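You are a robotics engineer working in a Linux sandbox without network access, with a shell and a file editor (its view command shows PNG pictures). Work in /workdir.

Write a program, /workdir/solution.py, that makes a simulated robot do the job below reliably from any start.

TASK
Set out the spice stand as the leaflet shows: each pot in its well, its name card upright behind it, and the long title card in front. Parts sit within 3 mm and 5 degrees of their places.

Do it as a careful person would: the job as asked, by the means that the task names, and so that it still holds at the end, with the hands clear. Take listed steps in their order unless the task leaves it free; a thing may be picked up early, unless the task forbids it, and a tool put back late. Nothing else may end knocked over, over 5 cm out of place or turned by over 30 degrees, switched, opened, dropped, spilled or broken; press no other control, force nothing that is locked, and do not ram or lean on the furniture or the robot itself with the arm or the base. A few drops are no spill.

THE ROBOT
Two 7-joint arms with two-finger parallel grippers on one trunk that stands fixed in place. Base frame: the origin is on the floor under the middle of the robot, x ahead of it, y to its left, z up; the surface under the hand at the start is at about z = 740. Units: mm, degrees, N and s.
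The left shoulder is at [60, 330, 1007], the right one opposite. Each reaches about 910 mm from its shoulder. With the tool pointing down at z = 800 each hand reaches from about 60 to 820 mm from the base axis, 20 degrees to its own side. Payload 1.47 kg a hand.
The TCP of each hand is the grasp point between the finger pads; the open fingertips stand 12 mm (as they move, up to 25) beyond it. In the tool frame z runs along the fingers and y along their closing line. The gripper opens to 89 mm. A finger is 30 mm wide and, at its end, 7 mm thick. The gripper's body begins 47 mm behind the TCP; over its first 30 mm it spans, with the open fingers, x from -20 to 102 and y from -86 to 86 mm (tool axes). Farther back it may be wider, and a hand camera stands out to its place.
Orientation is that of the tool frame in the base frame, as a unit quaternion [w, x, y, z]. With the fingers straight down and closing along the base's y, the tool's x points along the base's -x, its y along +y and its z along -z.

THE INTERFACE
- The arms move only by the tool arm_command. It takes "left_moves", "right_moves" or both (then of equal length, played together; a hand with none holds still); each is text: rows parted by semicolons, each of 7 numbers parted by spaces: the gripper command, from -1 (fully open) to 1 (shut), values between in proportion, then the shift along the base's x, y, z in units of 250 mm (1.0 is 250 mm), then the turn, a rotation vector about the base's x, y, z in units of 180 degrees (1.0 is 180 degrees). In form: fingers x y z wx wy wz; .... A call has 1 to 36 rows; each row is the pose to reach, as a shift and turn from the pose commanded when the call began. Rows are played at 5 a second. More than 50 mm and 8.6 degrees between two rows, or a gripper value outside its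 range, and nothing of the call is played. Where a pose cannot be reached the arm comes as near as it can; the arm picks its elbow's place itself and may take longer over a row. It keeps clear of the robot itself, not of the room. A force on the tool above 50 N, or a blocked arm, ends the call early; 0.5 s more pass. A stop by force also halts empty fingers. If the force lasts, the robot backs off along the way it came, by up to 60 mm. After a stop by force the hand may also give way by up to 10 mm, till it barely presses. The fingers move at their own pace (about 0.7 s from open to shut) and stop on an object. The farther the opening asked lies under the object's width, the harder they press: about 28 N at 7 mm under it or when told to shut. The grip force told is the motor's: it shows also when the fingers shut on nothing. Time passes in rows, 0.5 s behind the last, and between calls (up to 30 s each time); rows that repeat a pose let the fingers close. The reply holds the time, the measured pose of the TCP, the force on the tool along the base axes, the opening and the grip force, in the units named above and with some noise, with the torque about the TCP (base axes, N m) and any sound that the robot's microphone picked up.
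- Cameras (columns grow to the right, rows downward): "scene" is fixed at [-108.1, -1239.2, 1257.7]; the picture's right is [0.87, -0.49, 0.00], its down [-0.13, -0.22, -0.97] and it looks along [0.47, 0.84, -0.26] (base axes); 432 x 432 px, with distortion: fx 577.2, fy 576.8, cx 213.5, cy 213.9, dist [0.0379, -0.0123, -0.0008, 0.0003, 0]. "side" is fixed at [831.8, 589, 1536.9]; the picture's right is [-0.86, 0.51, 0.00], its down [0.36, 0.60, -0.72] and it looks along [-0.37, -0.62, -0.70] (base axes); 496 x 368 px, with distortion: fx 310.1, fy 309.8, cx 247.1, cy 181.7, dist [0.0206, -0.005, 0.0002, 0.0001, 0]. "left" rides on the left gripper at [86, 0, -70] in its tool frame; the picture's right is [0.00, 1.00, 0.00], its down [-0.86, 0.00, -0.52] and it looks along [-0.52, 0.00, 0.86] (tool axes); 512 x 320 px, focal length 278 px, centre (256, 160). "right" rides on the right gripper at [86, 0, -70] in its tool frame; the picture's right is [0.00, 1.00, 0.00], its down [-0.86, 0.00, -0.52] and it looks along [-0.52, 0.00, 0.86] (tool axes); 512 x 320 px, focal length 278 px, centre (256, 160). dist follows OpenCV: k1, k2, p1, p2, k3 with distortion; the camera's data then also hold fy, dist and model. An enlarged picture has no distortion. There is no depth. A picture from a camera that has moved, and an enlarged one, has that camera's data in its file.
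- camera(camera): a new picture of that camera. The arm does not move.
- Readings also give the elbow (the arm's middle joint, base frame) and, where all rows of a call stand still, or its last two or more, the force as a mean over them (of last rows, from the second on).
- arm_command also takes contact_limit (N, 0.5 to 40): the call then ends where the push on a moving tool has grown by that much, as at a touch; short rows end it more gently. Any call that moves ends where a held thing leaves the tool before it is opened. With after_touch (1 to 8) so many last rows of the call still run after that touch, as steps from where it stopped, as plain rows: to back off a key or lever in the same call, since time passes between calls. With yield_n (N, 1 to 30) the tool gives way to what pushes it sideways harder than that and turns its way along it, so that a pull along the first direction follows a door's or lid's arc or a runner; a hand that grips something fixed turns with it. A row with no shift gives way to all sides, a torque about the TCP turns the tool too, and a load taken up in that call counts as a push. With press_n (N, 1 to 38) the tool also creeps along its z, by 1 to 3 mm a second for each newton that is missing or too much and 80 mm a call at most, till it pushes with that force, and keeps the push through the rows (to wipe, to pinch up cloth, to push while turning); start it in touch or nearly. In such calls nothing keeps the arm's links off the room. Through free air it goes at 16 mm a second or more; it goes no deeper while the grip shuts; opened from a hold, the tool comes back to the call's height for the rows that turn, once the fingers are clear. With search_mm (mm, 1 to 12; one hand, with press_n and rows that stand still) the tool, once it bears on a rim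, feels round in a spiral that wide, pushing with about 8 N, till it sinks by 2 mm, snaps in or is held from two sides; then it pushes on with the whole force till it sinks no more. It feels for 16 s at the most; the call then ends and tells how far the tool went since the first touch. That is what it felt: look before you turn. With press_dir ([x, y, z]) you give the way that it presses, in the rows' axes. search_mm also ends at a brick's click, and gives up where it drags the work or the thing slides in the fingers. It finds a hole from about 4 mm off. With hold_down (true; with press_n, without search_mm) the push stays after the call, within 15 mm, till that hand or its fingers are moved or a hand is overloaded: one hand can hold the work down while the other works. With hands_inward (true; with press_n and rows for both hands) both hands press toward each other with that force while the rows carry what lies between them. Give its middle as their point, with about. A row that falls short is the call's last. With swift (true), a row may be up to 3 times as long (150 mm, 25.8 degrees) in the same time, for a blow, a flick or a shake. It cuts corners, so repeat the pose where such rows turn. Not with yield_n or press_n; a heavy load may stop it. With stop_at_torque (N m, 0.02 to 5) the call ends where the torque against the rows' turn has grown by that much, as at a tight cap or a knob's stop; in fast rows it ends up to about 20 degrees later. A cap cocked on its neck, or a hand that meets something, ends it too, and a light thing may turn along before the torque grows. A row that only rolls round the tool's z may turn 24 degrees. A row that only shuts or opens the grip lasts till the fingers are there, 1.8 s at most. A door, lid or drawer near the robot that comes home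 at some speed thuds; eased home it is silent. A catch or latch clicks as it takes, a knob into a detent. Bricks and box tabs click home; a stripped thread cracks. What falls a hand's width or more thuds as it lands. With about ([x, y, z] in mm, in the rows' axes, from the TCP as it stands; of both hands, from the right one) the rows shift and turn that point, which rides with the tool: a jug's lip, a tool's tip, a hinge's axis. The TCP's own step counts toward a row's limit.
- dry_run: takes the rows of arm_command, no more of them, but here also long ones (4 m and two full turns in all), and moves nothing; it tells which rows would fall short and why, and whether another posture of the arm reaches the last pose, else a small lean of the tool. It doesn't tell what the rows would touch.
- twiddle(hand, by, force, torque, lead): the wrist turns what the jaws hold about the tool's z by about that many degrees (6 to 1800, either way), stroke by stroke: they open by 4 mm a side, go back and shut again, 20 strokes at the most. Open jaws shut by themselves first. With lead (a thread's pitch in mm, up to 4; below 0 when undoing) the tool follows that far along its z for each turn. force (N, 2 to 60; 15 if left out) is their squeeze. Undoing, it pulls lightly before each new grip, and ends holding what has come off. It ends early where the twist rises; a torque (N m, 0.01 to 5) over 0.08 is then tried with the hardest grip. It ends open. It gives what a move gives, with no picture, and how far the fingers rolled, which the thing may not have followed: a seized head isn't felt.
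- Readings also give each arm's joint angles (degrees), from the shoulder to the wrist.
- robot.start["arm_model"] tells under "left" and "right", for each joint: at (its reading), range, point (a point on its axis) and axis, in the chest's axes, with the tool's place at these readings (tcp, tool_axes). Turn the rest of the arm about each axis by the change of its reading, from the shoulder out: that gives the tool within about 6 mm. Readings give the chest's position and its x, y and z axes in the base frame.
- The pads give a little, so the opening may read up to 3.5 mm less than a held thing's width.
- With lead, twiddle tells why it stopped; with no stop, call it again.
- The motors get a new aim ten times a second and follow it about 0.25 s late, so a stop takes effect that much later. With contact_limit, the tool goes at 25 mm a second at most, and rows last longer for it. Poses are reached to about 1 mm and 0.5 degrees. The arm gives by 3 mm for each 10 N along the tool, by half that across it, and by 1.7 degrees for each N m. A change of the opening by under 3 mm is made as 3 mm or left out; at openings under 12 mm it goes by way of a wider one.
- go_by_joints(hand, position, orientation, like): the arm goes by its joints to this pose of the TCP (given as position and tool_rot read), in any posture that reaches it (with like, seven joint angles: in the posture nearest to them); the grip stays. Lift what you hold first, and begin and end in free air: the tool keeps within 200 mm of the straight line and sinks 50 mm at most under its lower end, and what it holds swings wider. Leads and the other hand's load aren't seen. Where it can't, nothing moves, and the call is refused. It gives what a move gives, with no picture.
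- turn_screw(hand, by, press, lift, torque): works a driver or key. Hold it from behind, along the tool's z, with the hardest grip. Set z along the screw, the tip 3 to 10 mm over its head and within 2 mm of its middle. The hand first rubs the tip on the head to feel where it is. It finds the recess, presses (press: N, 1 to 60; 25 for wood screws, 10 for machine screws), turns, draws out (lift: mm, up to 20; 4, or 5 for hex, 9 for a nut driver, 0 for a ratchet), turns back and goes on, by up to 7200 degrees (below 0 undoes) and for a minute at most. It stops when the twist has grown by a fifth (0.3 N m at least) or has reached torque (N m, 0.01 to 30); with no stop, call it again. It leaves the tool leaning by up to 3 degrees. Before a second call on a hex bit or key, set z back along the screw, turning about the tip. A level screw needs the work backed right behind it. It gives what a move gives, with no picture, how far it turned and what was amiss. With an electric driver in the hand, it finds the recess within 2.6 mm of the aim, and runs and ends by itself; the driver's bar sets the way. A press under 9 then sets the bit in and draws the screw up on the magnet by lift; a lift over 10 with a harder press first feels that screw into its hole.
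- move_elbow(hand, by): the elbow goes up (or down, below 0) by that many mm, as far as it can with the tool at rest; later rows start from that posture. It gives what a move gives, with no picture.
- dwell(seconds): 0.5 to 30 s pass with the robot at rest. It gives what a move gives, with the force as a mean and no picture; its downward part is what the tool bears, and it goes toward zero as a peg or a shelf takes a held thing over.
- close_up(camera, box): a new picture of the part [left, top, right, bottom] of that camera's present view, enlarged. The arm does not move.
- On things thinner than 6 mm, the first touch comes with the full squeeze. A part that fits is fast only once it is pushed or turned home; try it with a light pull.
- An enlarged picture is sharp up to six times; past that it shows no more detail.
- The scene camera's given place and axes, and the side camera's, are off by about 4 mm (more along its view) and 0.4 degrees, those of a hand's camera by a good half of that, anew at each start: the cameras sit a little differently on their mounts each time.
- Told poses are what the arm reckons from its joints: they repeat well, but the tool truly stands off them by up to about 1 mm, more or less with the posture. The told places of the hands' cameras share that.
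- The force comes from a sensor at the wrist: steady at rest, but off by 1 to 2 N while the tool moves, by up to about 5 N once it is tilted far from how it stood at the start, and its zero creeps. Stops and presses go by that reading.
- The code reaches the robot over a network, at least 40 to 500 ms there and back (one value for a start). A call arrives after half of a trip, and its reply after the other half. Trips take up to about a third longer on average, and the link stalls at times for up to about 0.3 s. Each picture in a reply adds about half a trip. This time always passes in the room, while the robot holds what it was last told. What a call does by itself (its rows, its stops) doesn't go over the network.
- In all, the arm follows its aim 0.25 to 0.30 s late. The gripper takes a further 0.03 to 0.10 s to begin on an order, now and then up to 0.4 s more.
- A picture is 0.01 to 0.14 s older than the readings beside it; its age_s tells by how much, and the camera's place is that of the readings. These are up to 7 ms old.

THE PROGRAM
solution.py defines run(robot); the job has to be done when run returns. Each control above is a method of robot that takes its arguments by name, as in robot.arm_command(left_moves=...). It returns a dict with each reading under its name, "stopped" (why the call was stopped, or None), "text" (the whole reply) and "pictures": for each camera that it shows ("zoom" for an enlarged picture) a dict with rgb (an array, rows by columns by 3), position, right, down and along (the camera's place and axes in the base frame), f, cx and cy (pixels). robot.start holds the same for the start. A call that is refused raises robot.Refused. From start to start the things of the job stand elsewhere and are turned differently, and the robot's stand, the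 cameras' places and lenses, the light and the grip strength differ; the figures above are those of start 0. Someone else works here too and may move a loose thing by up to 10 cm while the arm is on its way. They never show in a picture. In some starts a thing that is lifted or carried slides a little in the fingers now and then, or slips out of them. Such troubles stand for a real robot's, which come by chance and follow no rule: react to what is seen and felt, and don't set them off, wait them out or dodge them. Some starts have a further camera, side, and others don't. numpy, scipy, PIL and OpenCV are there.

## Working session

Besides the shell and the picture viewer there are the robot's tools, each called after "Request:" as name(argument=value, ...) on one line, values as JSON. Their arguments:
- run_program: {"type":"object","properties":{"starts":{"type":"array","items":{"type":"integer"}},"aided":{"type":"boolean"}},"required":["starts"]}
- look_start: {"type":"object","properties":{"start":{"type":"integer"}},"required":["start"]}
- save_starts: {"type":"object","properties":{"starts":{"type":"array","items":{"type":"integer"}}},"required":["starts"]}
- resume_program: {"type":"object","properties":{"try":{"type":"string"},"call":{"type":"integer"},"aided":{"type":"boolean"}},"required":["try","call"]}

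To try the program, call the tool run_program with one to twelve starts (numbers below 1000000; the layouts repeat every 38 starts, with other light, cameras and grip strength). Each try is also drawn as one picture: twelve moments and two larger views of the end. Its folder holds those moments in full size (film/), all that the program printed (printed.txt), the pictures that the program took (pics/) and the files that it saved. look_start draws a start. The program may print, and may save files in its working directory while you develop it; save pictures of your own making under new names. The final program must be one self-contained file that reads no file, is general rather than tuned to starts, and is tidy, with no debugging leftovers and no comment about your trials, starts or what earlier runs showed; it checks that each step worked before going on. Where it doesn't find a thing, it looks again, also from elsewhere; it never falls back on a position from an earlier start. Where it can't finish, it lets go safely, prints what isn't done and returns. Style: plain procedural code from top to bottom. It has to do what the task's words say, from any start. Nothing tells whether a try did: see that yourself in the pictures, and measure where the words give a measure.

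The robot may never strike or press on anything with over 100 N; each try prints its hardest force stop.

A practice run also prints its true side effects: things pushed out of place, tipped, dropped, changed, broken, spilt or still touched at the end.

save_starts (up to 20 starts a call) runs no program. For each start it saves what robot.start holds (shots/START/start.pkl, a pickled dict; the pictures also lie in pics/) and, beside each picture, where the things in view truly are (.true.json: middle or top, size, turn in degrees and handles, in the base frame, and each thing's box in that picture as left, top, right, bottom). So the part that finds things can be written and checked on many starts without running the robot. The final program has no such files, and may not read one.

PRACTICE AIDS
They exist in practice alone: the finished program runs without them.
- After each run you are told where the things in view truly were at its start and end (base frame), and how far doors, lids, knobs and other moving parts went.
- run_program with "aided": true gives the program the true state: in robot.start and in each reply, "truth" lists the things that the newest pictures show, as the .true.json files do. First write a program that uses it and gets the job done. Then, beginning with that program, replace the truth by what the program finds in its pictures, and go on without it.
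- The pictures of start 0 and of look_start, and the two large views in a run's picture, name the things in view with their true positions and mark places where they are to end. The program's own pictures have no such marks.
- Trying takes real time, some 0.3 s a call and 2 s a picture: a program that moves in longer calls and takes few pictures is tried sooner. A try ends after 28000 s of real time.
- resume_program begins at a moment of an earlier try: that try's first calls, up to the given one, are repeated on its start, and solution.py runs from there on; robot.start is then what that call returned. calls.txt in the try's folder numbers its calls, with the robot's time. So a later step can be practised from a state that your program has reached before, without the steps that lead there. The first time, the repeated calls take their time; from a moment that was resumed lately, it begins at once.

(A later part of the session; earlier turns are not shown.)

View /workdir/runs/074_start1003/film.png

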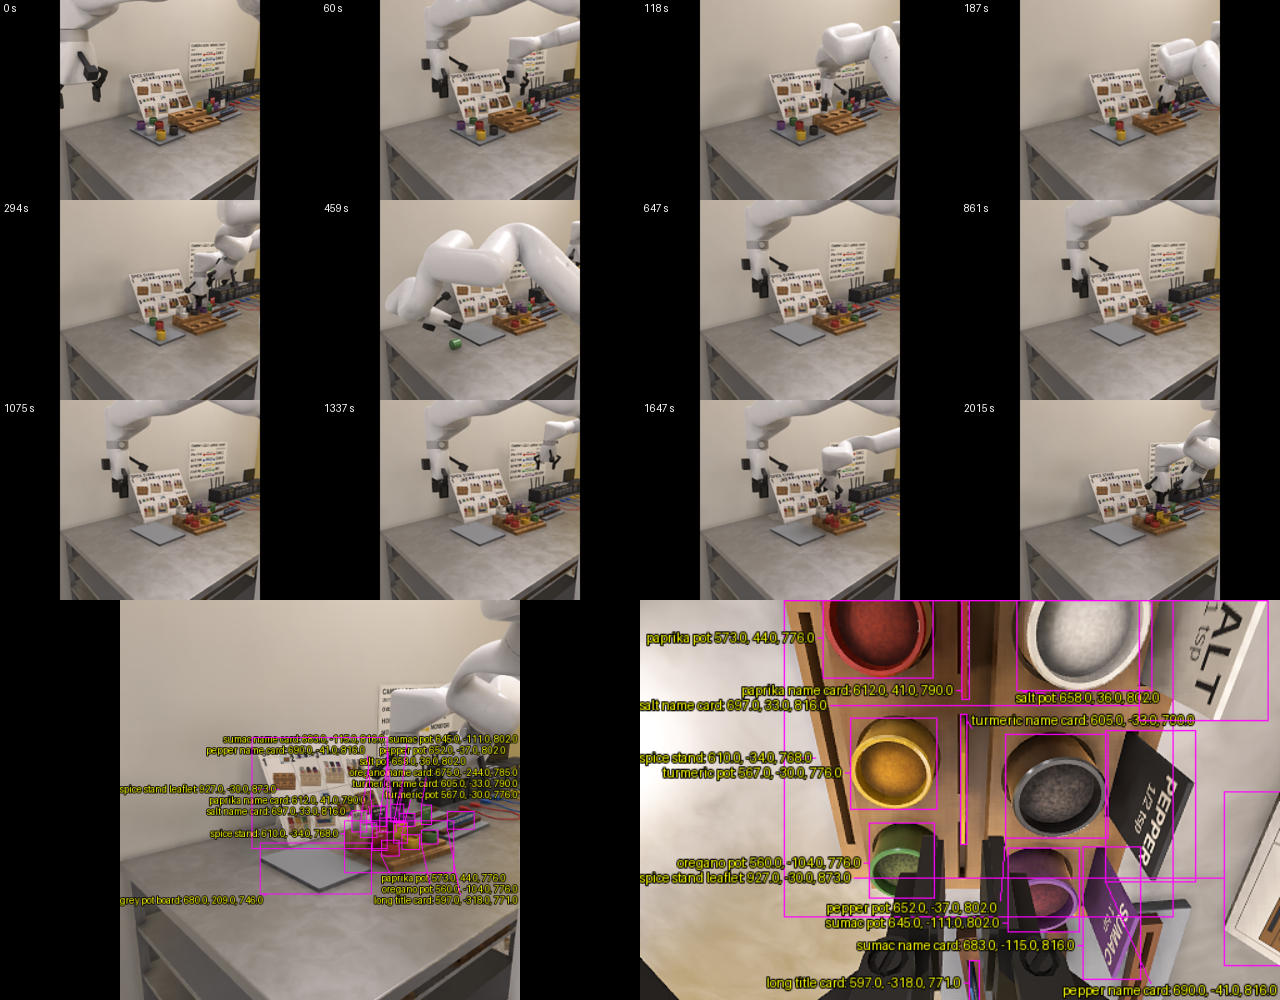

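```bash
cd /workdir && ls && wc -l src/*.py && cat build.sh && cat src/c_motion.py
```

```text
__pycache__
build.sh
cardset.pkl
cols.pkl
core.py
devruns.pkl
dims.py
dv.py
e1.py
e10.py
e11.py
e12.py
e13.py
e14.py
e15.py
e16.py
e17.py
e18.py
e19.py
e2.py
e20.py
e21.py
e22.pkl
e22.py
e22.txt
e23.py
e24.py
e25.py
e26.py
e27.py
e3.py
e4.py
e5.py
e6.py
e7.py
e8.py
e9.py
ed.py
efit.py
exp.py
final_1.py
final_2.py
h1.py
h2.py
h_a.txt
h_b.txt
hook_drop.py
judge.py
judge2.py
kin.py
lg.sh
lib0.py
lib1.py
mk6.sh
mkset.py
mont.py
o1.py
o10.py
o11.py
o12.pkl
o12.py
o13.py
o14.py
o15.py
o16.py
o2.py
o3.py
o4.py
o5.py
o6.py
o7.py
o8.py
o9.py
off.py
p1.py
p10.py
p11.py
p12.py
p13.py
p14.py
p15.py
p16.py
p17.py
p18.py
p19.py
p2.py
p20.py
p21.py
p22.py
p23.py
p24.py
p25.py
p26.py
p27.py
p28.py
p29.py
p3.py
p30.py
p31.py
p4.py
p5.py
p6.py
p7.py
p8.py
p9.py
pics
prog.py
rect.py
runs
shots
solution.py
src
src_v1
src_v2
src_v3
src_v4
src_v5
src_v6
src_v7pre
start0
t1.py
t10.py
t11.py
t12.py
t13.py
t14.py
t15.py
t16.py
t17.py
t2.py
t20.py
t3.py
t4.py
t5.py
t6.py
t7.py
t8.py
t9.py
tools_truth.py
v
x.py
x1.py
x10.py
x11.py
x12.py
x13.py
x14.py
x15.py
x16.py
x2.py
x3.py
x4.py
x5.py
x6.py
x7.py
x8.py
x9.py
   232 src/a_model.py
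   371 src/b_vision.py
   244 src/c_motion.py
   238 src/d_find.py
   903 src/e_work.py
   106 src/z_dev.py
  2094 total
#!/bin/bash
cd /workdir; cat src/[a-e]_*.py > core.py
if [ "$1" = final ]; then cp core.py solution.py; else cat core.py src/z_dev.py > solution.py; fi
python3 -m py_compile solution.py && wc -l solution.py


# ------------------------------------------------------------------- motion

HAND_SKIN = {opening: skin(hand_boxes(opening)) for opening in (14, 60, 70)}
UNDERSIDE = {opening: underside(hand_boxes(opening)) for opening in (0, 16)}
SAG = 20  # room kept under a carried part, which may slide down in the fingers


def other(hand):
    return "left" if hand == "right" else "right"


def hand_for(name):
    return "left" if name in POTS else "right"


def nearer_hand(point):
    return "left" if point[1] > -60 else "right"


def tool(hand):
    """The measured pose of a hand's TCP."""
    w, x, y, z = ROBOT["readings"][hand + "_tool_rot"]
    pose = at(*ROBOT["readings"][hand + "_position"])
    pose[:3, :3] = Rotation.from_quat([x, y, z, w]).as_matrix()
    return pose


def width(hand):
    return ROBOT["readings"][hand + "_width"]


def solid(hand):
    return [(tool(hand) @ pose, half) for pose, half in hand_boxes(width(hand))]


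def load(hand):
    return [name for name, carrier in CARRIER.items() if carrier == hand]


def holds(hand, name):
    """Whether the part keeps the fingers apart."""
    return width(hand) > (35 if name in POTS else CARD_THICKNESS / 2)


def lose(name):
    CARRIER.pop(name, None)
    LOST[name] = POSE.pop(name, LOST.get(name))


def carry_along(carrier, old, new):
    for name in load(carrier):
        POSE[name] = new @ inv(old) @ POSE[name]


def from_shoulder(hand, pose):
    """From the shoulder to the wrist, in the base frame and in the tool's."""
    span = pose[:3, 3] - 247 * pose[:3, 2] - SHOULDER[hand]
    return span, span @ pose[:3, :3]


def slack(hand, pose):
    """How far the arm is from full stretch."""
    x, y, z = from_shoulder(hand, pose)[1]
    return 648.8 - np.hypot(z, np.hypot(x, y) - 76)


def roll(hand, pose):
    """The last joint's angle; it cannot pass 0 = 360, where the camera faces the shoulder."""
    return heading(from_shoulder(hand, pose)[1] * (-1, -1, 1)) % 360


def bend(hand, pose):
    """About how far the tool is bent off the forearm, with the elbow up."""
    x, y, z = span = from_shoulder(hand, pose)[0]
    droop = np.degrees(np.arccos(np.clip((norm(span) ** 2 + 34400) / (702 * norm(span)), -1, 1)))
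    forearm = at(rz=heading((x, y))) @ at(ry=droop - heading((np.hypot(x, y), z)))
    return np.degrees(np.arccos(np.clip(forearm[:3, 0] @ pose[:3, 2], -1, 1)))


def strain(hand, pose):
    """A cost for poses that are hard on the arm, or that bring its camera near what stands behind the work."""
    spare, turn = slack(hand, pose), 180 - abs(roll(hand, pose) - 180)
    cost = max(0, 32 - spare) ** 2 / 12 + 20 * max(0, 4 - spare) + max(0, 35 - turn) ** 2 / 10
    cost += max(0, 50 - bend(hand, pose)) ** 2 / 10
    return cost + 30 * max(0, pose[0, 0] - 0.3) * (pose[0, 3] > 520)


def eased(hand, pose):
    """The pose, leaned outward as far as is needed to reach it with ease."""
    x, y, _ = pose[:3, 3] - SHOULDER[hand]
    for lean in range(30):
        leaned = at(*pose[:3, 3], *np.array([y, -x, 0]) * lean / np.hypot(x, y)) @ at(*-pose[:3, 3]) @ pose
        if slack(hand, leaned) >= 14:
            break
    return leaned


def path(hand, start, goal, step):
    """Poses along the straight way to the goal, turning the way that the last joint allows."""
    axis = np.cross(start[:3, 2], goal[:3, 2])
    tilt = axis / (norm(axis) + 1e-12) * np.degrees(np.arctan2(norm(axis), start[:3, 2] @ goal[:3, 2]))
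    twist = heading((inv(at(0, 0, 0, *tilt) @ start) @ goal)[:, 0])
    first = roll(hand, start)
    measured = 180 + ROBOT["readings"][hand + "_joint angles"][6] * (1 if hand == "left" else -1)
    if abs(measured - first) > 330:
        first += 360 * np.sign(measured - first)
    wanted = first - roll(hand, goal) + heading(from_shoulder(hand, start)[0]) - heading(from_shoulder(hand, goal)[0])
    twist += 360 * round((wanted - twist) / 360)
    shift = goal[:3, 3] - start[:3, 3]
    count = int(np.ceil(max(1, norm(shift) / step, (abs(twist) + norm(tilt)) / min(8, step / 3))))
    return [at(*(start[:3, 3] + k * shift), *k * tilt) @ at(*-start[:3, 3]) @ start @ at(rz=k * twist)
            for k in np.arange(1, count + 1) / count]


def move(hand, *goals, opening=None, step=35, still=1, limit=None, press=None):
    """Go straight from goal to goal. With a force limit, returns whether the hand touched.

    With press, the hand bears on what is under it with that force, and follows its height.
    """
    OPENING[hand] = OPENING[hand] if opening is None else opening
    poses, fingers = [], np.clip(1 - 2 * OPENING[hand] / FULLY_OPEN, -1, 1)
    for start, goal in zip((AIM[hand],) + goals, goals):
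        poses += poses[-1:] + path(hand, start, goal, step)
    poses += (poses[-1:] or [AIM[hand]]) * still
    while poses:
        now, poses, before = poses[:30], poses[30:], tool(hand)
        rows = [np.r_[fingers, (pose - AIM[hand])[:3, 3] / 250, parts(pose @ inv(AIM[hand]))[3:] / 180]
                for pose in now]
        arguments = {hand + "_moves": ";".join(" ".join("%.6f" % value for value in row) for row in rows)}
        if limit:
            arguments["contact_limit"] = limit
        if press:
            arguments["press_n"] = press
        ROBOT["readings"] = ROBOT["robot"].arm_command(**arguments)
        carry_along(hand, before, tool(hand))
        if press:
            now, poses = ([raised(pose, (tool(hand) - now[-1])[2, 3]) for pose in rest] for rest in (now, poses))
        stopped, miss = ROBOT["readings"]["stopped"], parts(inv(now[-1]) @ tool(hand))
        for name in load(hand):
            if not holds(hand, name):
                AIM[hand] = tool(hand)
                lose(name)
                raise Trouble("the %s slipped out of the fingers" % name)
        AIM[hand] = now[-1]
        if stopped or (not limit and (norm(miss[:3]) > 1.8 or norm(miss[3:]) > 1.2)):
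            AIM[hand] = tool(hand)
        elif still > 1 and not poses and not limit:  # keeps the tally of aims from drifting off
            AIM[hand] = now[-1] @ at(*0.2 * miss)
        if stopped and limit:
            return True
        if stopped or norm(miss[:3]) > (18 if limit else 8) or norm(miss[3:]) > 4:
            AIM[hand] = tool(hand)
            raise Trouble("the %s arm was stopped: %s" % (hand, stopped or "it fell short"))
    return False


def set_fingers(hand, opening):
    move(hand, opening=opening, still=3)


def raised(pose, by):
    return at(z=by) @ pose


def backed(pose, by):
    """A hand's pose drawn back as steeply upward as it can be with each finger kept in its own plane."""
    way = np.array([0, 0, 1]) - pose[2, 1] * pose[:3, 1] if abs(pose[2, 1]) < 0.9 else -pose[:3, 2]
    return at(*by * way / norm(way)) @ pose


def travel(hand, goal, opening=None):
    """Go to the goal, over everything that stands between, and no higher than that."""
    if abs(ROBOT["readings"][hand + "_joint angles"][0]) > 100:
        park(hand)
    start, widest = AIM[hand], max(width(hand), opening or 0)
    carried = [(inv(tool(hand)) @ raised(POSE[name], -sag) @ pose, half)
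               for name in load(hand) for pose, half in BOXES[name] for sag in (0, SAG)]
    points = skin(hand_boxes(widest) + carried)
    obstacles = things(*load(hand)) + [TABLE_TOP]
    if norm(parts(inv(start) @ goal)) < 1.5 and opening in (None, OPENING[hand]):
        return
    for height in np.arange(min(start[2, 3], goal[2, 3]), 1200, 4):
        first, last = (eased(hand, raised(pose, max(0, height - pose[2, 3]))) for pose in (start, goal))
        if all(clearance(placed(pose, points), obstacles) > 9 for pose in [first] + path(hand, first, last, 15)):
            break
    if first[2, 3] > start[2, 3] + 1:
        move(hand, first, step=20, still=0)
    arrives = last[2, 3] < goal[2, 3] + 1
    move(hand, last, opening=opening, step=25 if load(hand) else 40, still=3 if arrives else 0)
    if not np.allclose(last, goal, atol=0.01):
        move(hand, goal, step=15, still=3)


def swing(hand, goal, joints):
    """Go to the goal by the joints, into the posture nearest to these angles; returns whether the arm could."""
    x, y, z, w = Rotation.from_matrix(goal[:3, :3]).as_quat().tolist()
    before = tool(hand)
    try:
        ROBOT["readings"] = ROBOT["robot"].go_by_joints(hand=hand, position=goal[:3, 3].tolist(),
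                                                        orientation=[w, x, y, z], like=joints)
    except ROBOT["robot"].Refused:
        return False
    carry_along(hand, before, tool(hand))
    AIM[hand] = goal if norm((tool(hand) - goal)[:3, 3]) < 5 else tool(hand)
    return True


def park(hand):
    """Put a hand out of the way, with its arm's joints unwound; a card is kept over the bare table."""
    side = 1 if hand == "left" else -1
    goal = at(390 if hand == "right" and load(hand) else 560, 480 * side, 1020, rz=75 * side) @ DOWN
    natural = [-17, 12, 0, 88, 0, 80, float(roll(hand, goal) - 180) * side]
    if norm((AIM[hand] - goal)[:3, 3]) < 5:
        return
    if AIM[hand][2, 3] < 950:
        move(hand, eased(hand, raised(AIM[hand], 955 - AIM[hand][2, 3])), step=20, still=0)
    if not swing(hand, goal, natural):
        move(hand, goal)
        swing(hand, goal, natural)


def viewpoint(hand, target, bearing, slant, distance):
    """A hand's pose, in easy reach, whose camera has the target in view above the fingertips."""
    pose = at(*target, rz=bearing) @ at(ry=-slant) @ at(z=distance, ry=21) @ DOWN @ at(-86, 0, 70)
    x, y, _ = target - SHOULDER[hand]
    for lean in range(0, 50, 2):
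        leaned = at(*target, *np.array([y, -x, 0]) * lean / np.hypot(x, y)) @ at(*-target) @ pose
        if slack(hand, leaned) > 30:
            break
    return leaned


def take_view(hand, point=None, span=None):
    """A new picture of a hand's camera; with a point, enlarged to span mm around it."""
    blockers = solid("left") + solid("right")
    if point is None:
        return make_view(ROBOT["robot"].camera(camera=hand)["pictures"][hand], hand, blockers)
    local = placed(inv(tool(hand) @ at(86, 0, -70) @ at(ry=-31.2) @ at(rz=90)), point)
    size = np.array([8, 5]) * int(np.clip(span * 278 / local[2] / 8, 12, 64))
    corner = (local[:2] / local[2] * 278 + (256, 160) - size / 2).clip(0, (512, 320) - size).astype(int)
    reply = ROBOT["robot"].close_up(camera=hand, box=[*corner.tolist(), *(corner + size).tolist()])
    return make_view(reply["pictures"]["zoom"], hand, blockers)
```

```bash
cd /workdir && cat src/e_work.py
```

```text
# ----------------------------------------------------------------- planning

HOVER = DEPTH + SAG + 3  # how far above its seat a part is measured
LEEWAY = 38  # how far from its place the stand may be left
OPEN_SIDE = -700  # where the table's front edge is clear of the robot's own stand
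AWKWARD = 250  # the cost from which a grip will not do
LIKE = np.array([0.1, 0.1, 0.1, 9])  # how far the columns of two poses may differ for them to count as one


def in_seat(name, pose):
    """Whether a part at this pose is down in its place."""
    return norm((pose - POSE["stand"] @ SEAT[name])[:3, 3]) < 3 and abs(pose[2, 0]) < np.sin(np.radians(3))


def seated(name):
    return CARRIER.get(name) == "stand" and in_seat(name, POSE[name])


def approach_opening(name):
    return 60 if name in POTS else 14


def holding_places(name):
    """Where along its length a card can be held."""
    return (0, -37, 37) if name == "title card" else (0,)


def grips(name):
    """The hand's possible poses in a part's frame, each with a cost."""
    if name in POTS:
        return [(at(z=POT_HEIGHT - 8, ry=-tilt) @ DOWN @ at(z=-12), abs(tilt - 5) / 4) for tilt in (0, 5, 10, 15)]
    length, height = CARD_SIZE[name]
    choices = []
    for x, flip, tilt in itertools.product(holding_places(name), (0, 180), range(-40, 41, 5)):
        overlap = 0.5 - 15 * np.sin(np.radians(abs(tilt))) if length > 100 else 13
        grip = at(x, 0, height - overlap, rz=flip) @ at(ry=tilt) @ DOWN @ at(z=-12)
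        choices.append((grip, (tilt / 12) ** 2 * (5 if length > 100 else 1) + abs(x) / 10))
    return choices


def pose_cost(name, pose, lift, obstacles=None):
    """A cost for the hand's pose at a part: for strain on the arm and, with obstacles, for lack of room."""
    hand = hand_for(name)
    total = strain(hand, pose) + strain(hand, raised(pose, lift))
    total += abs(roll(hand, pose) - (70 if hand == "left" else 270)) / 40
    if obstacles and total < 300:
        gap = clearance(placed(pose, HAND_SKIN[approach_opening(name)]), obstacles)
        total += max(0, 6 - gap) ** 2 / 2 + 30 * max(0, 0.5 - gap)
    return total


def plan_seat(name, stand, grip, obstacles=None):
    """The cheapest way to seat a part held by this grip: the cost, and its seat in the stand's frame."""
    seats = [SEAT[name] @ at(rz=turn) for turn in (range(0, 360, 10) if name in POTS else [0])]
    options = [(pose_cost(name, stand @ seat @ grip, HOVER, obstacles), seat) for seat in seats]
    return min(options, key=lambda option: option[0])


def plan_take(name, stand, obstacles=None):
    """The cheapest way to take a part so that it can be seated.

    Returns the cost, how the part turns from upright as it is gripped, and the hand's pose in its frame then.
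    """
    if name in POTS:
        turns = [(at(rz=turn), 0) for turn in range(0, 360, 10)]
    else:
        turns = [(at(rx=lean), 6 * lean ** 2) for lean in (0, -1, 1, -2, 2)]
    upright, options = stood_up(POSE[name]), []
    for grip, price in grips(name):
        price += plan_seat(name, stand, grip, obstacles)[0]
        options += [(price + extra + pose_cost(name, upright @ turn @ grip, DEPTH, obstacles), turn, grip)
                    for turn, extra in turns]
    return min(options, key=lambda option: option[0])


def near_face():
    """The stand's side that faces the robot: a pose on it, with x pointing at the stand's weight."""
    faces = [POSE["stand"] @ at(y=15, rz=turn) @ at(x=-depth)
             for turn, depth in ((0, 111), (90, 111), (180, 111), (270, 81))]
    return max(faces, key=lambda face: face[0, 0])


def plan_pull():
    """How far to draw the stand toward the robot so that all its places are in easy reach."""
    stand, inward = POSE["stand"], -near_face()[:3, 0]
    points, obstacles = placed(stand, skin(BOXES["stand"])), things("stand")
    waiting, options = [name for name in STEPS if name not in LOST and not seated(name)], []
    for distance in (0, 20, LEEWAY + 2, 60, 75, 90, 105, 120):
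        shifts = [distance * at(rz=turn)[:3, :3] @ inward for turn in (0, -6, 6, -12, 12)]
        rooms = [min(clearance(points + k * shift, obstacles) for k in (0.25, 0.5, 0.75, 1)) for shift in shifts]
        shift, gap = max(zip(shifts, rooms), key=lambda option: min(option[1], 6))
        cost = sum(plan_take(name, at(*shift) @ stand)[0] for name in waiting)
        options.append((cost + (distance > 0) * (15 + distance / 3 + 10 * max(0, 3 - gap))
                        + 30 * (distance > LEEWAY + 2), shift))
    return min(options, key=lambda option: option[0])[1]


def watch_pose(name, aslant):
    """Where the left hand sees a card's slot about this far off face on, clear of the right arm."""
    seat = POSE["stand"] @ SEAT[name]
    target = placed(seat, (0, 0, HOVER))
    arm = np.linspace(SHOULDER["right"][:2], target[:2], 40)
    options = []
    for side, turn in itertools.product((90, -90), range(-45, 46, 5)):
        bearing = heading(seat[:, 0]) + side + turn
        if not -115 < (bearing + 180) % 360 - 180 < 0:
            continue
        pose = viewpoint("left", target, bearing, 56, 310)
        room = norm(arm - placed(pose, (0, 0, -247))[:2], axis=1).min()
        options.append((strain("left", pose) + abs(abs(turn) - aslant) / 2 + max(0, 200 - room) / 2, pose))
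    return min(options, key=lambda option: option[0])[1]


def cheapest(hand, name, opening, choices):
    """Of these priced poses of a hand at a pot, the cost and the pose of the one with most ease and room."""
    obstacles, options = things(name) + [TABLE_TOP], []
    for price, pose in choices:
        cost = price + strain(hand, pose) + strain(hand, raised(pose, 40)) + 20 * (1 + pose[2, 2])
        cost += max(0, slack(hand, pose) - 230) / 4
        gap = -20
        if pose[2, 2] < -0.49 and cost < 500:
            gap = min(clearance(placed(backed(pose, by), HAND_SKIN[opening]), obstacles) for by in (0, 35))
        options.append((cost + max(0, 5 - gap) ** 2 + 40 * max(0, 1 - gap), pose))
    return min(options, key=lambda option: option[0])


def free_spot(hand, name):
    """A clear place on the table near a pot, in easy reach of this hand and the left one."""
    obstacles, options = things(name), []
    for x, y in itertools.product(range(340, 700, 30), range(-90, 421, 30)):
        spot = at(x, POSE["stand"][1, 3] + y, TABLE)
        reach = max(abs(norm((spot[:3, 3] - SHOULDER[arm])[:2]) - 550) for arm in (hand, "left"))
        room = min(70, clearance(spot[:3, 3], obstacles))
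        options.append((reach / 3 + norm((spot - POSE[name])[:2, 3]) / 30 - room, spot))
    return min(options, key=lambda option: option[0])[1]


def plan_put_down(hand, name, spot, grip, opening):
    """The cost and the hand's pose to put a pot down as near upright as can be; grip is taken from its middle."""
    choices = []
    for angle, price in ((0, 0), (15, 4), (30, 10), (90, 70), (120, 85)):
        for lean, turn in itertools.product({angle, -angle}, range(0, 360, 30)):
            height = np.abs(at(ry=lean)[2, :3]) @ (POT_RADIUS, 0, POT_HEIGHT / 2)
            choices.append((price, spot @ at(rz=turn) @ at(z=height, ry=lean) @ grip))
    return cheapest(hand, name, opening, choices)


def plan_righting(hand, name, pose, opening):
    """The cost and the hand's poses to take a pot at this pose, and to put it down on the free table."""
    by_wall = [at(ry=angle) @ DOWN @ at(z=-15) for angle in range(0, 360, 15)]
    by_ends = [at(ry=90) @ DOWN @ at(z=-15, rz=flip) for flip in (90, -90)]
    spot, options = free_spot(hand, name), []
    for grip in by_wall + by_ends:
        choices = [(0, pose @ MIDDLE[name] @ at(rz=spin) @ grip) for spin in range(0, 360, 15)]
        cost, taking = cheapest(hand, name, opening, choices)
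        extra, putting = plan_put_down(hand, name, spot, grip, opening)
        options.append((cost + extra, taking, putting))
    return min(options, key=lambda option: option[0])


def straddle(x, y, z, bearing, opening):
    """The hand's pose with its fingertips on either side of a point, along this bearing."""
    return at(x, y, z, rz=bearing - 90) @ DOWN @ at(z=-fingertip(opening))


def stroke_cost(start, end):
    return strain("right", start) + strain("right", end) + abs(roll("right", start) - roll("right", end)) / 10


def on_table(pose, opening):
    """Whether the hand's fingertips are down on the table."""
    return placed(pose, rectangle(0, 0, fingertip(opening), 16, opening / 2 + 8, 99)[:, :3])[:, 2].min() < TABLE + 1


def settled(name, pose, heights):
    """The pose in which a card comes to lie from this one."""
    centre, rim = centre_of(name, pose), placed(pose, plain_border(name, 3)[::2])
    spread = np.c_[(rim - centre)[:, :2], np.ones(len(rim))]
    slope_x, slope_y, z = linprog((0, 0, 1), -spread, -ground(heights, rim), bounds=(None, None)).x
    normal = np.array([-slope_x, -slope_y, 1]) * np.copysign(1, pose[2, 1])
    tilt = Rotation.align_vectors([normal], [pose[:3, 1]])[0].as_rotvec(degrees=True)
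    return at(*centre[:2], z + CARD_THICKNESS / 2, *tilt) @ at(*-centre) @ pose


def push_bearings(name, pose):
    """The ways to push a lying card: the bearing, how far that is off square, and how far off its edge's middle."""
    sides = [(heading(sense * pose[:3, axis]), size / 2)
             for axis, size in zip((0, 2), CARD_SIZE[name]) for sense in (1, -1)]
    bearings = [side + skew for side, _ in sides for skew in (0, -10, 10, -20, 20)]
    for bearing in bearings + [heading(POSE["rack"][:, 0]) + turn for turn in (0, 90, 180, 270)]:
        skews = [((bearing - side + 180) % 360 - 180, depth) for side, depth in sides]
        ways = [(bearing, skew, depth * np.sin(np.radians(skew))) for skew, depth in skews if abs(skew) < 55]
        yield from sorted(ways, key=lambda way: abs(way[2]))[:1]


def pusher(rim, frame, aside, turn, opening):
    """The hand's pose behind a card's rim, to push along the frame's x; and the top of the edge that it meets.

    The hand's lowest point is at height 0.
    """
    rim = placed(inv(frame), rim)
    apart = np.abs(rim[:, 1] - aside)
    edge = rim[apart < apart.min() + 17]
    near = edge[:, 0].min()
    pose = inv(frame) @ eased("right", frame @ at(near - 20, aside, TABLE + 40, rz=turn) @ DOWN)
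    points = placed(pose, UNDERSIDE[opening])
    tips = points[points[:, 2] < points[:, 2].min() + 12]
    shift = at(near - 2 - tips[:, 0].max(), aside - tips[:, 1].mean(), -tips[:, 2].min())
    return frame @ shift @ pose, edge[edge[:, 0] < near + 8, 2].max()


def pushes_along(rim, frame, offset, heights, lengths, tried):
    """For each of these lengths that a card can be pushed: the least price, the opening and the hand's pose."""
    best = {}
    for aside in (0, -7, 7, -14, 14):
        for turn, opening in ((0, 16), (90, 0), (180, 16), (270, 0)):
            pose, top = pusher(rim, frame, offset / 2 + aside, turn, opening)
            points = placed(pose, UNDERSIDE[opening])
            swept = points + np.r_[0, lengths + 4][:, None, None] * frame[:3, 0]
            needed = np.maximum.accumulate((ground(heights, swept) - points[:, 2]).max(1))[1:]
            for length, height in zip(lengths, needed[needed < top - 1.4]):
                if length == lengths[0]:
                    touching = placed(inv(frame), points[points[:, 2] + height < top - 0.5])[:, 1] - offset / 2
                    price = max(0, touching.min() + 10, 10 - touching.max()) ** 2 / 4
                    price += 90 * (opening == 0 and top < height + 5)  # a finger's back rides over a low edge
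                    price += strain("right", raised(pose, height)) + abs(roll("right", pose) - 225) / 20
                    price += 100 * sum(np.allclose(raised(pose, height), old, atol=LIKE) for old in tried)
                if price < best.get(length, [AWKWARD])[0]:
                    best[length] = price, opening, raised(pose, height)
        if best.get(lengths[-1], [AWKWARD])[0] < 20:
            break
    return best


def pushes(name, pose, heights, tried):
    """The pushes that a lying card allows: a price, the card's pose after it, the opening and the hand's poses."""
    rim, inner = placed(pose, EDGES[name][:, :3]), placed(pose, plain_border(name, 3)[::2])
    centre, lengths = centre_of(name, pose), np.arange(0, 400, 7)
    for bearing, skew, offset in push_bearings(name, pose):
        frame = at(*centre[:2], rz=bearing)
        under = ground(heights, inner + lengths[:, None, None] * frame[:3, 0])
        depth, is_off = under - inner[:, 2], under.max(1) == TABLE
        free = np.logical_and.accumulate((depth < depth[0].clip(0) + 3).all(1))
        drop = lengths[is_off].min(initial=999)
        tries = lengths[free & (lengths > 10) & ((lengths % 28 == 14) | ~np.roll(free, -1) | (lengths == drop + 7))]
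        choices = pushes_along(rim, frame, offset, heights, tries, tried) if len(tries) else {}
        for length, (price, opening, start) in choices.items():
            if length <= drop + 7 or on_table(start, opening):
                turn = skew * min(1, length / 50) * (length >= drop)
                after = at(*centre + length * frame[:3, 0], rz=turn) @ at(*-centre) @ pose
                end = at(*(length + 4) * frame[:3, 0]) @ start
                yield price + offset ** 2 / 10 + length / 3 + 90, after, (opening, start, end)


def search_pushes(name, target, heights, tried):
    """The first of the pushes that bring a lying card nearest to the target, and how near that is."""
    order, queue, reached = itertools.count(1), [(0, 0, 0, POSE[name], [])], {}
    while queue and len(reached) < 150:
        _, _, cost, pose, strokes = heapq.heappop(queue)
        place = (*np.round(centre_of(name, pose)[:2] / 14), round(heading(pose[:, 0]) % 180 / 20))
        if place in reached or (strokes and stroke_cost(*strokes[-1][1:]) > 120):
            continue
        reached[place] = norm(centre_of(name, pose) - target) if strokes else np.inf, strokes[:1]
        if reached[place][0] < 40:
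            break
        for price, after, stroke in pushes(name, settled(name, pose, heights) if strokes else pose, heights, tried):
            centre = centre_of(name, after)
            if centre[0] > target[0] - 15:
                rank = cost + price + norm(centre - target)
                heapq.heappush(queue, (rank, next(order), cost + price, after, strokes + [stroke]))
    return min(reached.values(), key=lambda option: option[0])


def plan_slide(name, target, tried):
    """The next push toward the target, none of those tried before; None if the rack should first make way.

    As far as it can, it keeps off other people's things beside the rack and behind it.
    """
    border = placed(POSE[name], plain_border(name, 3) * (1, 0, 1))
    sunk = np.percentile(ground(relief(things(name)), border) - border[:, 2], 70) + CARD_THICKNESS / 2
    POSE[name] = raised(POSE[name], np.clip(sunk, 0, 5))
    rack, options = ROBOT.get("rack home", POSE["rack"]), []
< truncated lines 285-537 >
...tand's known pose."""
    view = take_view("left", placed(POSE["stand"] @ SEAT[name], (0, 0, HOVER)), 250)
    guesses = [POSE["stand"]] + sweep(view, POSE["stand"], EDGES["stand"], 8, [0])
    pose, quality = best_fit(view, "stand", guesses, (3, 3, 1.5, 0.15, 0.15, 0.4))
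    if quality < SURE:
        raise Trouble("the stand is not where it was")
    view["pose"] = POSE["stand"] @ inv(pose) @ view["pose"]
    return view


def measure_held(name):
    """Measure the stand, and how the part lies in the fingers; returns whether it can be seated so."""
    hand = hand_for(name)
    view = stand_view(hand)
    if name in POTS:
        guess = POSE[name] @ at(rz=heading((inv(POSE[name]) @ tool(hand))[:, 1]) - 90)
        spreads = (5, 0.7, 5, 0.5, 6, 0)
        pose, quality = fit(view, name, guess, spreads, 4)
        if quality < 0.8:
            slid = [guess @ at(x, 0, z + 30, ry=turn) @ at(z=-30)
                    for x in (-7, 0, 7) for z in (-12, -6, 0, 6, 12) for turn in range(-42, 43, 14)]
            pose, quality = best_fit(view, name, [pose] + slid, spreads)
        pose = pose @ inv(guess) @ POSE[name]
    else:
        pose, quality = fit_askew(watch(name), name, POSE[name])
    if quality < 0.45:
        return False
    POSE[name] = pose
    return name in CARDS or -pose[:3, 2] @ tool(hand)[:3, 2] > np.cos(np.radians(30))


def seating(name, seat, lift):
    """The hand's pose that brings the part it holds this far above its seat."""
    return raised(POSE["stand"] @ seat, lift) @ inv(POSE[name]) @ tool(hand_for(name))


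def steady_card(hand, pose):
    """Stand a card on its edge: the fingers close in without gripping it, and open again."""
    move(hand, pose, opening=4.2, still=7)
    set_fingers(hand, 13)


def seat_part(name):
    """Bring the held part over its place, set it in and let go."""
    hand = hand_for(name)
    _, seat = plan_seat(name, POSE["stand"], inv(POSE[name]) @ tool(hand), things(name))
    for aslant in (0, 0, 25, 40, 15, 30, 0):
        post_other_hand(name, aslant)
        travel(hand, eased(hand, seating(name, seat, HOVER + aslant / 2 * (name in CARDS))))
        expected, fits = seating(name, seat, 0), measure_held(name)
        if name in POTS and not fits:
            break
        change = parts(inv(expected) @ seating(name, seat, 0))
        if not fits or norm(change[:3]) > 6 or norm(change[3:]) > 4:
            continue
        move(hand, seating(name, seat, DEPTH + 6), step=8)
        goal = seating(name, seat, 0.3)
        short = lower(hand, goal, 2.5)
        if 3 < short < DEPTH - 4:
            short = lower(hand, goal, 1.5, 7)
        if short < 5:
            resting = tool(hand)
            let_go(name)
            POSE[name], CARRIER[name] = POSE["stand"] @ seat, "stand"
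            if name in CARDS:
                steady_card(hand, resting)
            move(hand, raised(AIM[hand], 28), step=10, still=0)
            rise(hand, 40)
            return
        move(hand, eased(hand, raised(AIM[hand], HOVER - short)), step=8, still=3)
    if name in POTS:
        put_down(hand, name)
    raise Trouble("the %s could not be seated as it lay in the fingers" % name)


def how_it_sits(view, name):
    """What a view from above shows of a part in its place: "right", "leaning" or "unseen"."""
    pose, quality = (fit_in_well if name in POTS else fit_in_slot)(view, name, POSE["stand"] @ SEAT[name])
    if quality < 0.5 or not in_seat(name, pose):
        return "unseen"
    POSE[name] = pose
    return "leaning" if name in CARDS and leans(pose) else "right"


def straighten(name):
    """Reach over the top of a card that leans in its slot, and stand it up."""
    seat, height = POSE["stand"] @ SEAT[name], CARD_SIZE[name][1]
    overlap, opening = (13, 14) if name == "title card" else (7, 20)
    foot = seat @ at(y=0.8 * np.sign(parts(inv(seat) @ POSE[name])[3]))
    points, places, options = skin(hand_boxes(opening)), (-37, 37) if name == "title card" else (0,), []
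    for hand, x, flip, tilt in itertools.product(SHOULDER, places, (0, 180), range(-50, 51, 10)):
        pose = foot @ at(x, 0, height - overlap + 15 * np.sin(np.radians(abs(tilt))), rz=flip) @ at(ry=tilt)
        pose = pose @ DOWN @ at(z=-fingertip(opening))
        gap = clearance(placed(pose, points), things(name))
        cost = strain(hand, pose) + strain(hand, raised(pose, 20))
        options.append((cost + (tilt / 12) ** 2 + max(0, 3 - gap) ** 2 + 8 * (hand == "left"), hand, pose))
    _, hand, pose = min(options, key=lambda option: option[0])
    park(other(hand))
    travel(hand, eased(hand, raised(pose, 40)), opening)
    pose = inv(POSE["stand"]) @ pose
    stand_view(hand)
    pose = POSE["stand"] @ pose
    move(hand, raised(pose, overlap + 4), step=10, still=0)
    if lower(hand, pose, 3, 3) < 3:
        steady_card(hand, pose)
    move(hand, raised(AIM[hand], 18), step=10, still=0)
    rise(hand, 35)


def look_at_stand(target, distance, turn=0, slant=27):
    """A slanting view of a point of the stand, across its slots."""
    stand, options = POSE["stand"], []
    for hand, side in itertools.product(SHOULDER, (90, -90)):
        pose = viewpoint(hand, placed(stand, target), heading(stand[:, 0]) + side + turn, slant, distance)
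        cost = strain(hand, pose) + norm((pose - tool(hand))[:3, 3]) / 40 + max(0, slack(hand, pose) - 330)
        options.append((cost + 100 * bool(load(hand)), hand, pose))
    _, hand, pose = min(options, key=lambda option: option[0])
    park(other(hand))
    travel(hand, pose, FULLY_OPEN)
    return stand_view(hand)


def check_part(name, just_set):
    """Look closely at a part in its place and mend what is amiss; returns whether it sat right."""
    state = how_it_sits(stand_view(hand_for(name)), name) if just_set else "unseen"
    for distance, turn, slant in ((220, 20, 27), (220, -35, 27), (250, 0, 45)):
        if state == "unseen":
            state = how_it_sits(look_at_stand(placed(SEAT[name], (0, 0, 35)), distance, turn, slant), name)
    if state == "leaning":
        straighten(name)
    if state == "unseen":
        lose(name)
    return state == "right"


def right_pot(name):
    """Pick a fallen pot up and put it on the free table: upright if there is room to, else as it lies."""
    centre, options = centre_of(name, POSE[name]), []
    hand = nearer_hand(centre)
    for price, pose, opening in ((0, POSE[name], 60), (150, at(*centre) @ inv(MIDDLE[name]), 70)):
        cost, taking, putting = plan_righting(hand, name, pose, opening)
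        options.append((price + cost, taking, putting, opening))
    cost, taking, putting, opening = min(options, key=lambda option: option[0])
    if cost > 800:
        raise Trouble("the %s lies out of reach" % name)
    park(other(hand))
    travel(hand, eased(hand, backed(taking, 55)), opening)
    if grasp(hand, name, taking):
        put_down(hand, name, putting)
    else:
        back_off(hand)


def recover_pot(name):
    """Find a pot that has gone missing, and bring it to where it can be taken again."""
    for _ in range(6):
        if name in CARRIER:
            withdraw(CARRIER[name])
        lose(name)
        pose = POSE[name] = find_fallen(name)
        upright = pose[2, 2] > 0.99
        if upright and norm((pose - POSE["stand"] @ SEAT[name])[:3, 3]) < 5:
            POSE[name], CARRIER[name] = POSE["stand"] @ SEAT[name], "stand"
            return
        if upright and abs(pose[2, 3] - floor_under(pose)) < 5:
            POSE[name] = at(*pose[:2, 3], floor_under(pose))
            return
        right_pot(name)
    raise Trouble("the %s could not be stood up" % name)


def feel_table_edge():
    """Find the table's front edge with the side of the fingers."""
    pose = straddle(130, OPEN_SIDE, TABLE - 10, 90, 14)
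    park("left")
    travel("right", raised(pose, 60), 14)
    touched = lower("right", pose, 5) < 3 and move("right", at(250) @ pose, step=2.5, limit=3)
    edge = tool("right")[0, 3] + 15
    move("right", at(-10, 0, 5) @ AIM["right"], step=5, still=0)
    rise("right", 70)
    if not touched:
        raise Trouble("the table's edge was not felt")
    ROBOT["edge"] = edge


def draw_rack_aside():
    """Take the rack by one of its rails and draw it a little way from the stand."""
    points, options = skin(hand_boxes(32)), []
    for x, y, flip, tilt in itertools.product(range(-108, 109, 36), (-80, 0, 80), (0, 180), (0, -15, 15)):
        pose = POSE["rack"] @ at(x, y, 15 + abs(tilt) / 4, rz=flip) @ at(ry=tilt) @ DOWN @ at(z=-fingertip(32))
        gap = clearance(placed(pose, points), things("rack"))
        options.append((strain("right", pose) + max(0, 12 - gap) ** 2 + abs(y) / 10 + abs(tilt) + abs(x) / 20, pose))
    _, pose = min(options, key=lambda option: option[0])
    ROBOT["rack home"] = POSE["rack"]
    park("left")
    travel("right", eased("right", raised(pose, 70)), 32)
    if lower("right", pose, 5) < 3:
        set_fingers("right", 0)
        move("right", at(y=4 - LEEWAY) @ pose, step=4, still=3, limit=20)
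        set_fingers("right", 32)
    rise("right", 70)


def slide_card(name, opening, start, *goals):
    """Slide a lying card along with the side of a finger, and without ever squeezing it."""
    park("left")
    travel("right", eased("right", raised(start, 50)), opening)
    short = max(-1, lower("right", raised(start, -4), 4, 3) - 4)
    if short < 4:
        if on_table(start, opening):
            move("right", *(raised(pose, short) for pose in goals), step=12, still=2, press=4)
        else:
            move("right", *(raised(pose, short + 1) for pose in (start, *goals)), step=5, still=2, limit=3)
        POSE[name] = tool("right") @ inv(raised(start, short)) @ POSE[name]
        way = (goals[-1] - start)[:2, 3]
        move("right", at(*-2.5 * way / norm(way), 3) @ AIM["right"], still=0)
    lose(name)
    rise("right", 70)


def take_by_faces(name, pose):
    """Pick a fallen card up; returns whether the hand has it so that it can be seated."""
    park("left")
    travel("right", eased("right", raised(backed(pose, 38), 40)), 14)
    if not grasp("right", name, pose):
        move("right", backed(pose, 38), raised(backed(pose, 38), 60), step=10)
        lose(name)
    elif seating_cost(name, inv(POSE[name]) @ tool("right")) >= AWKWARD:
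        put_down("right", name)
    park("right")
    return name in CARRIER


def recover_card(name):
    """Find a card that has gone missing and take it; one that lies flat is slid over the table's edge for that."""
    look_again(name)
    tried = []
    for _ in range(20):
        pose = find_fallen(name)
        pose = POSE[name] = pose if pose[:3, 0] @ LOST[name][:3, 0] > 0 else pose @ at(rz=180)
        for carrier, slot in free_slots(name):
            if norm((pose - slot)[:3, 3]) < 4 and pose[2, 2] > 0.98 and abs(pose[2, 0]) < 0.05:
                POSE[name], CARRIER[name] = slot, carrier
                return
        grip = plan_face_grip(name)
        if grip:
            POSE[name], pose = grip
            if take_by_faces(name, pose):
                return
            continue
        if "edge" not in ROBOT:
            feel_table_edge()
        turning_place = np.array([ROBOT["edge"] + 90, OPEN_SIDE, TABLE])
        if norm(centre_of(name, pose) - turning_place + (30, 0, 0)) < 75:
            stroke = plan_last_slide(name)
        else:
            stroke = plan_slide(name, turning_place, tried)
        if stroke:
            tried.append(stroke[1])
            slide_card(name, *stroke)
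        else:
            draw_rack_aside()
            lose(name)
            look_again(name)
    raise Trouble("the %s could not be picked up" % name)


def set_part(name):
    """Get a part into its place from wherever it is; returns whether there was anything to do."""
    for attempt in range(5):
        if name in LOST:
            (recover_pot if name in POTS else recover_card)(name)
            LOST.pop(name, None)
        to_set = not seated(name)
        if to_set:
            if name not in load(hand_for(name)):
                take(name)
            seat_part(name)
        if check_part(name, to_set):
            return to_set or attempt > 0
    raise Trouble("the %s does not sit right" % name)


def inspect():
    """Look the whole stand over; returns the parts that are not seen to sit right."""
    view = look_at_stand((0, 0, 60), 300)
    return [name for name in STEPS if how_it_sits(view, name) != "right"]


def regroup():
    """After any trouble: lift the hands clear, and find the stand again."""
    for hand in ("right", "left"):
        park(hand)
    if "stand" in POSE:
        find_stand("right" if load("left") else "left", POSE["stand"][:2, 3])


def persist(step, *arguments):
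    """Do a step; after trouble, regroup and try again."""
    for attempt in range(5):
        try:
            if attempt:
                regroup()
                if step is set_part:
                    draw_stand_near()
            return step(*arguments)
        except (Trouble, ROBOT["robot"].Refused, ValueError) as trouble:
            print("Trouble: %s." % trouble)
    raise Trouble("the trouble does not go away")


def survey():
    """Find the stand, the pots and the cards."""
    for hand in SHOULDER:
        park(hand)
    calibrate("left", (650, 20))
    x, y = POSE["stand"][:2, 3]
    if find_pots((x, y + 245)):
        raise Trouble("the pots were not all found")
    calibrate("right", (x, y))
    find_cards((x, y - 270))


def finish():
    """Put the stand back and look it over, till there is nothing left to mend."""
    for _ in range(4):
        persist(push_stand_back)
        if not any([persist(set_part, name) for name in persist(inspect)]):
            return
    raise Trouble("the parts do not stay right")


def withdraw(hand):
    """Put down what a hand still holds, and take the hand out of the way."""
    for name in load(hand):
        put_down(hand, name)
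    park(hand)


def set_or_put_off(name):
    """Set a part; if that keeps failing, leave it till the others are out of its way."""
    try:
        persist(set_part, name)
    except Trouble:
        print("The %s is put off till the end." % name)
        persist(withdraw, hand_for(name))


def run(robot):
    ROBOT.update(robot=robot, readings=robot.start)
    for hand in SHOULDER:
        AIM[hand], OPENING[hand], MOUNT[hand], GLARE[hand] = tool(hand), FULLY_OPEN, at(), 0.0
    try:
        persist(survey)
        persist(draw_stand_near)
        for name in STEPS:
            set_or_put_off(name)
        finish()
        print("The spice stand is set out.")
    except Trouble as trouble:
        print("Not finished: %s." % trouble)
        print("Not in place:", ", ".join(name for name in STEPS if not seated(name)) or "nothing")
    for hand in ("right", "left"):
        try:
            withdraw(hand)
        except (Trouble, robot.Refused) as trouble:
            print("The %s hand is not clear: %s." % (hand, trouble))
```

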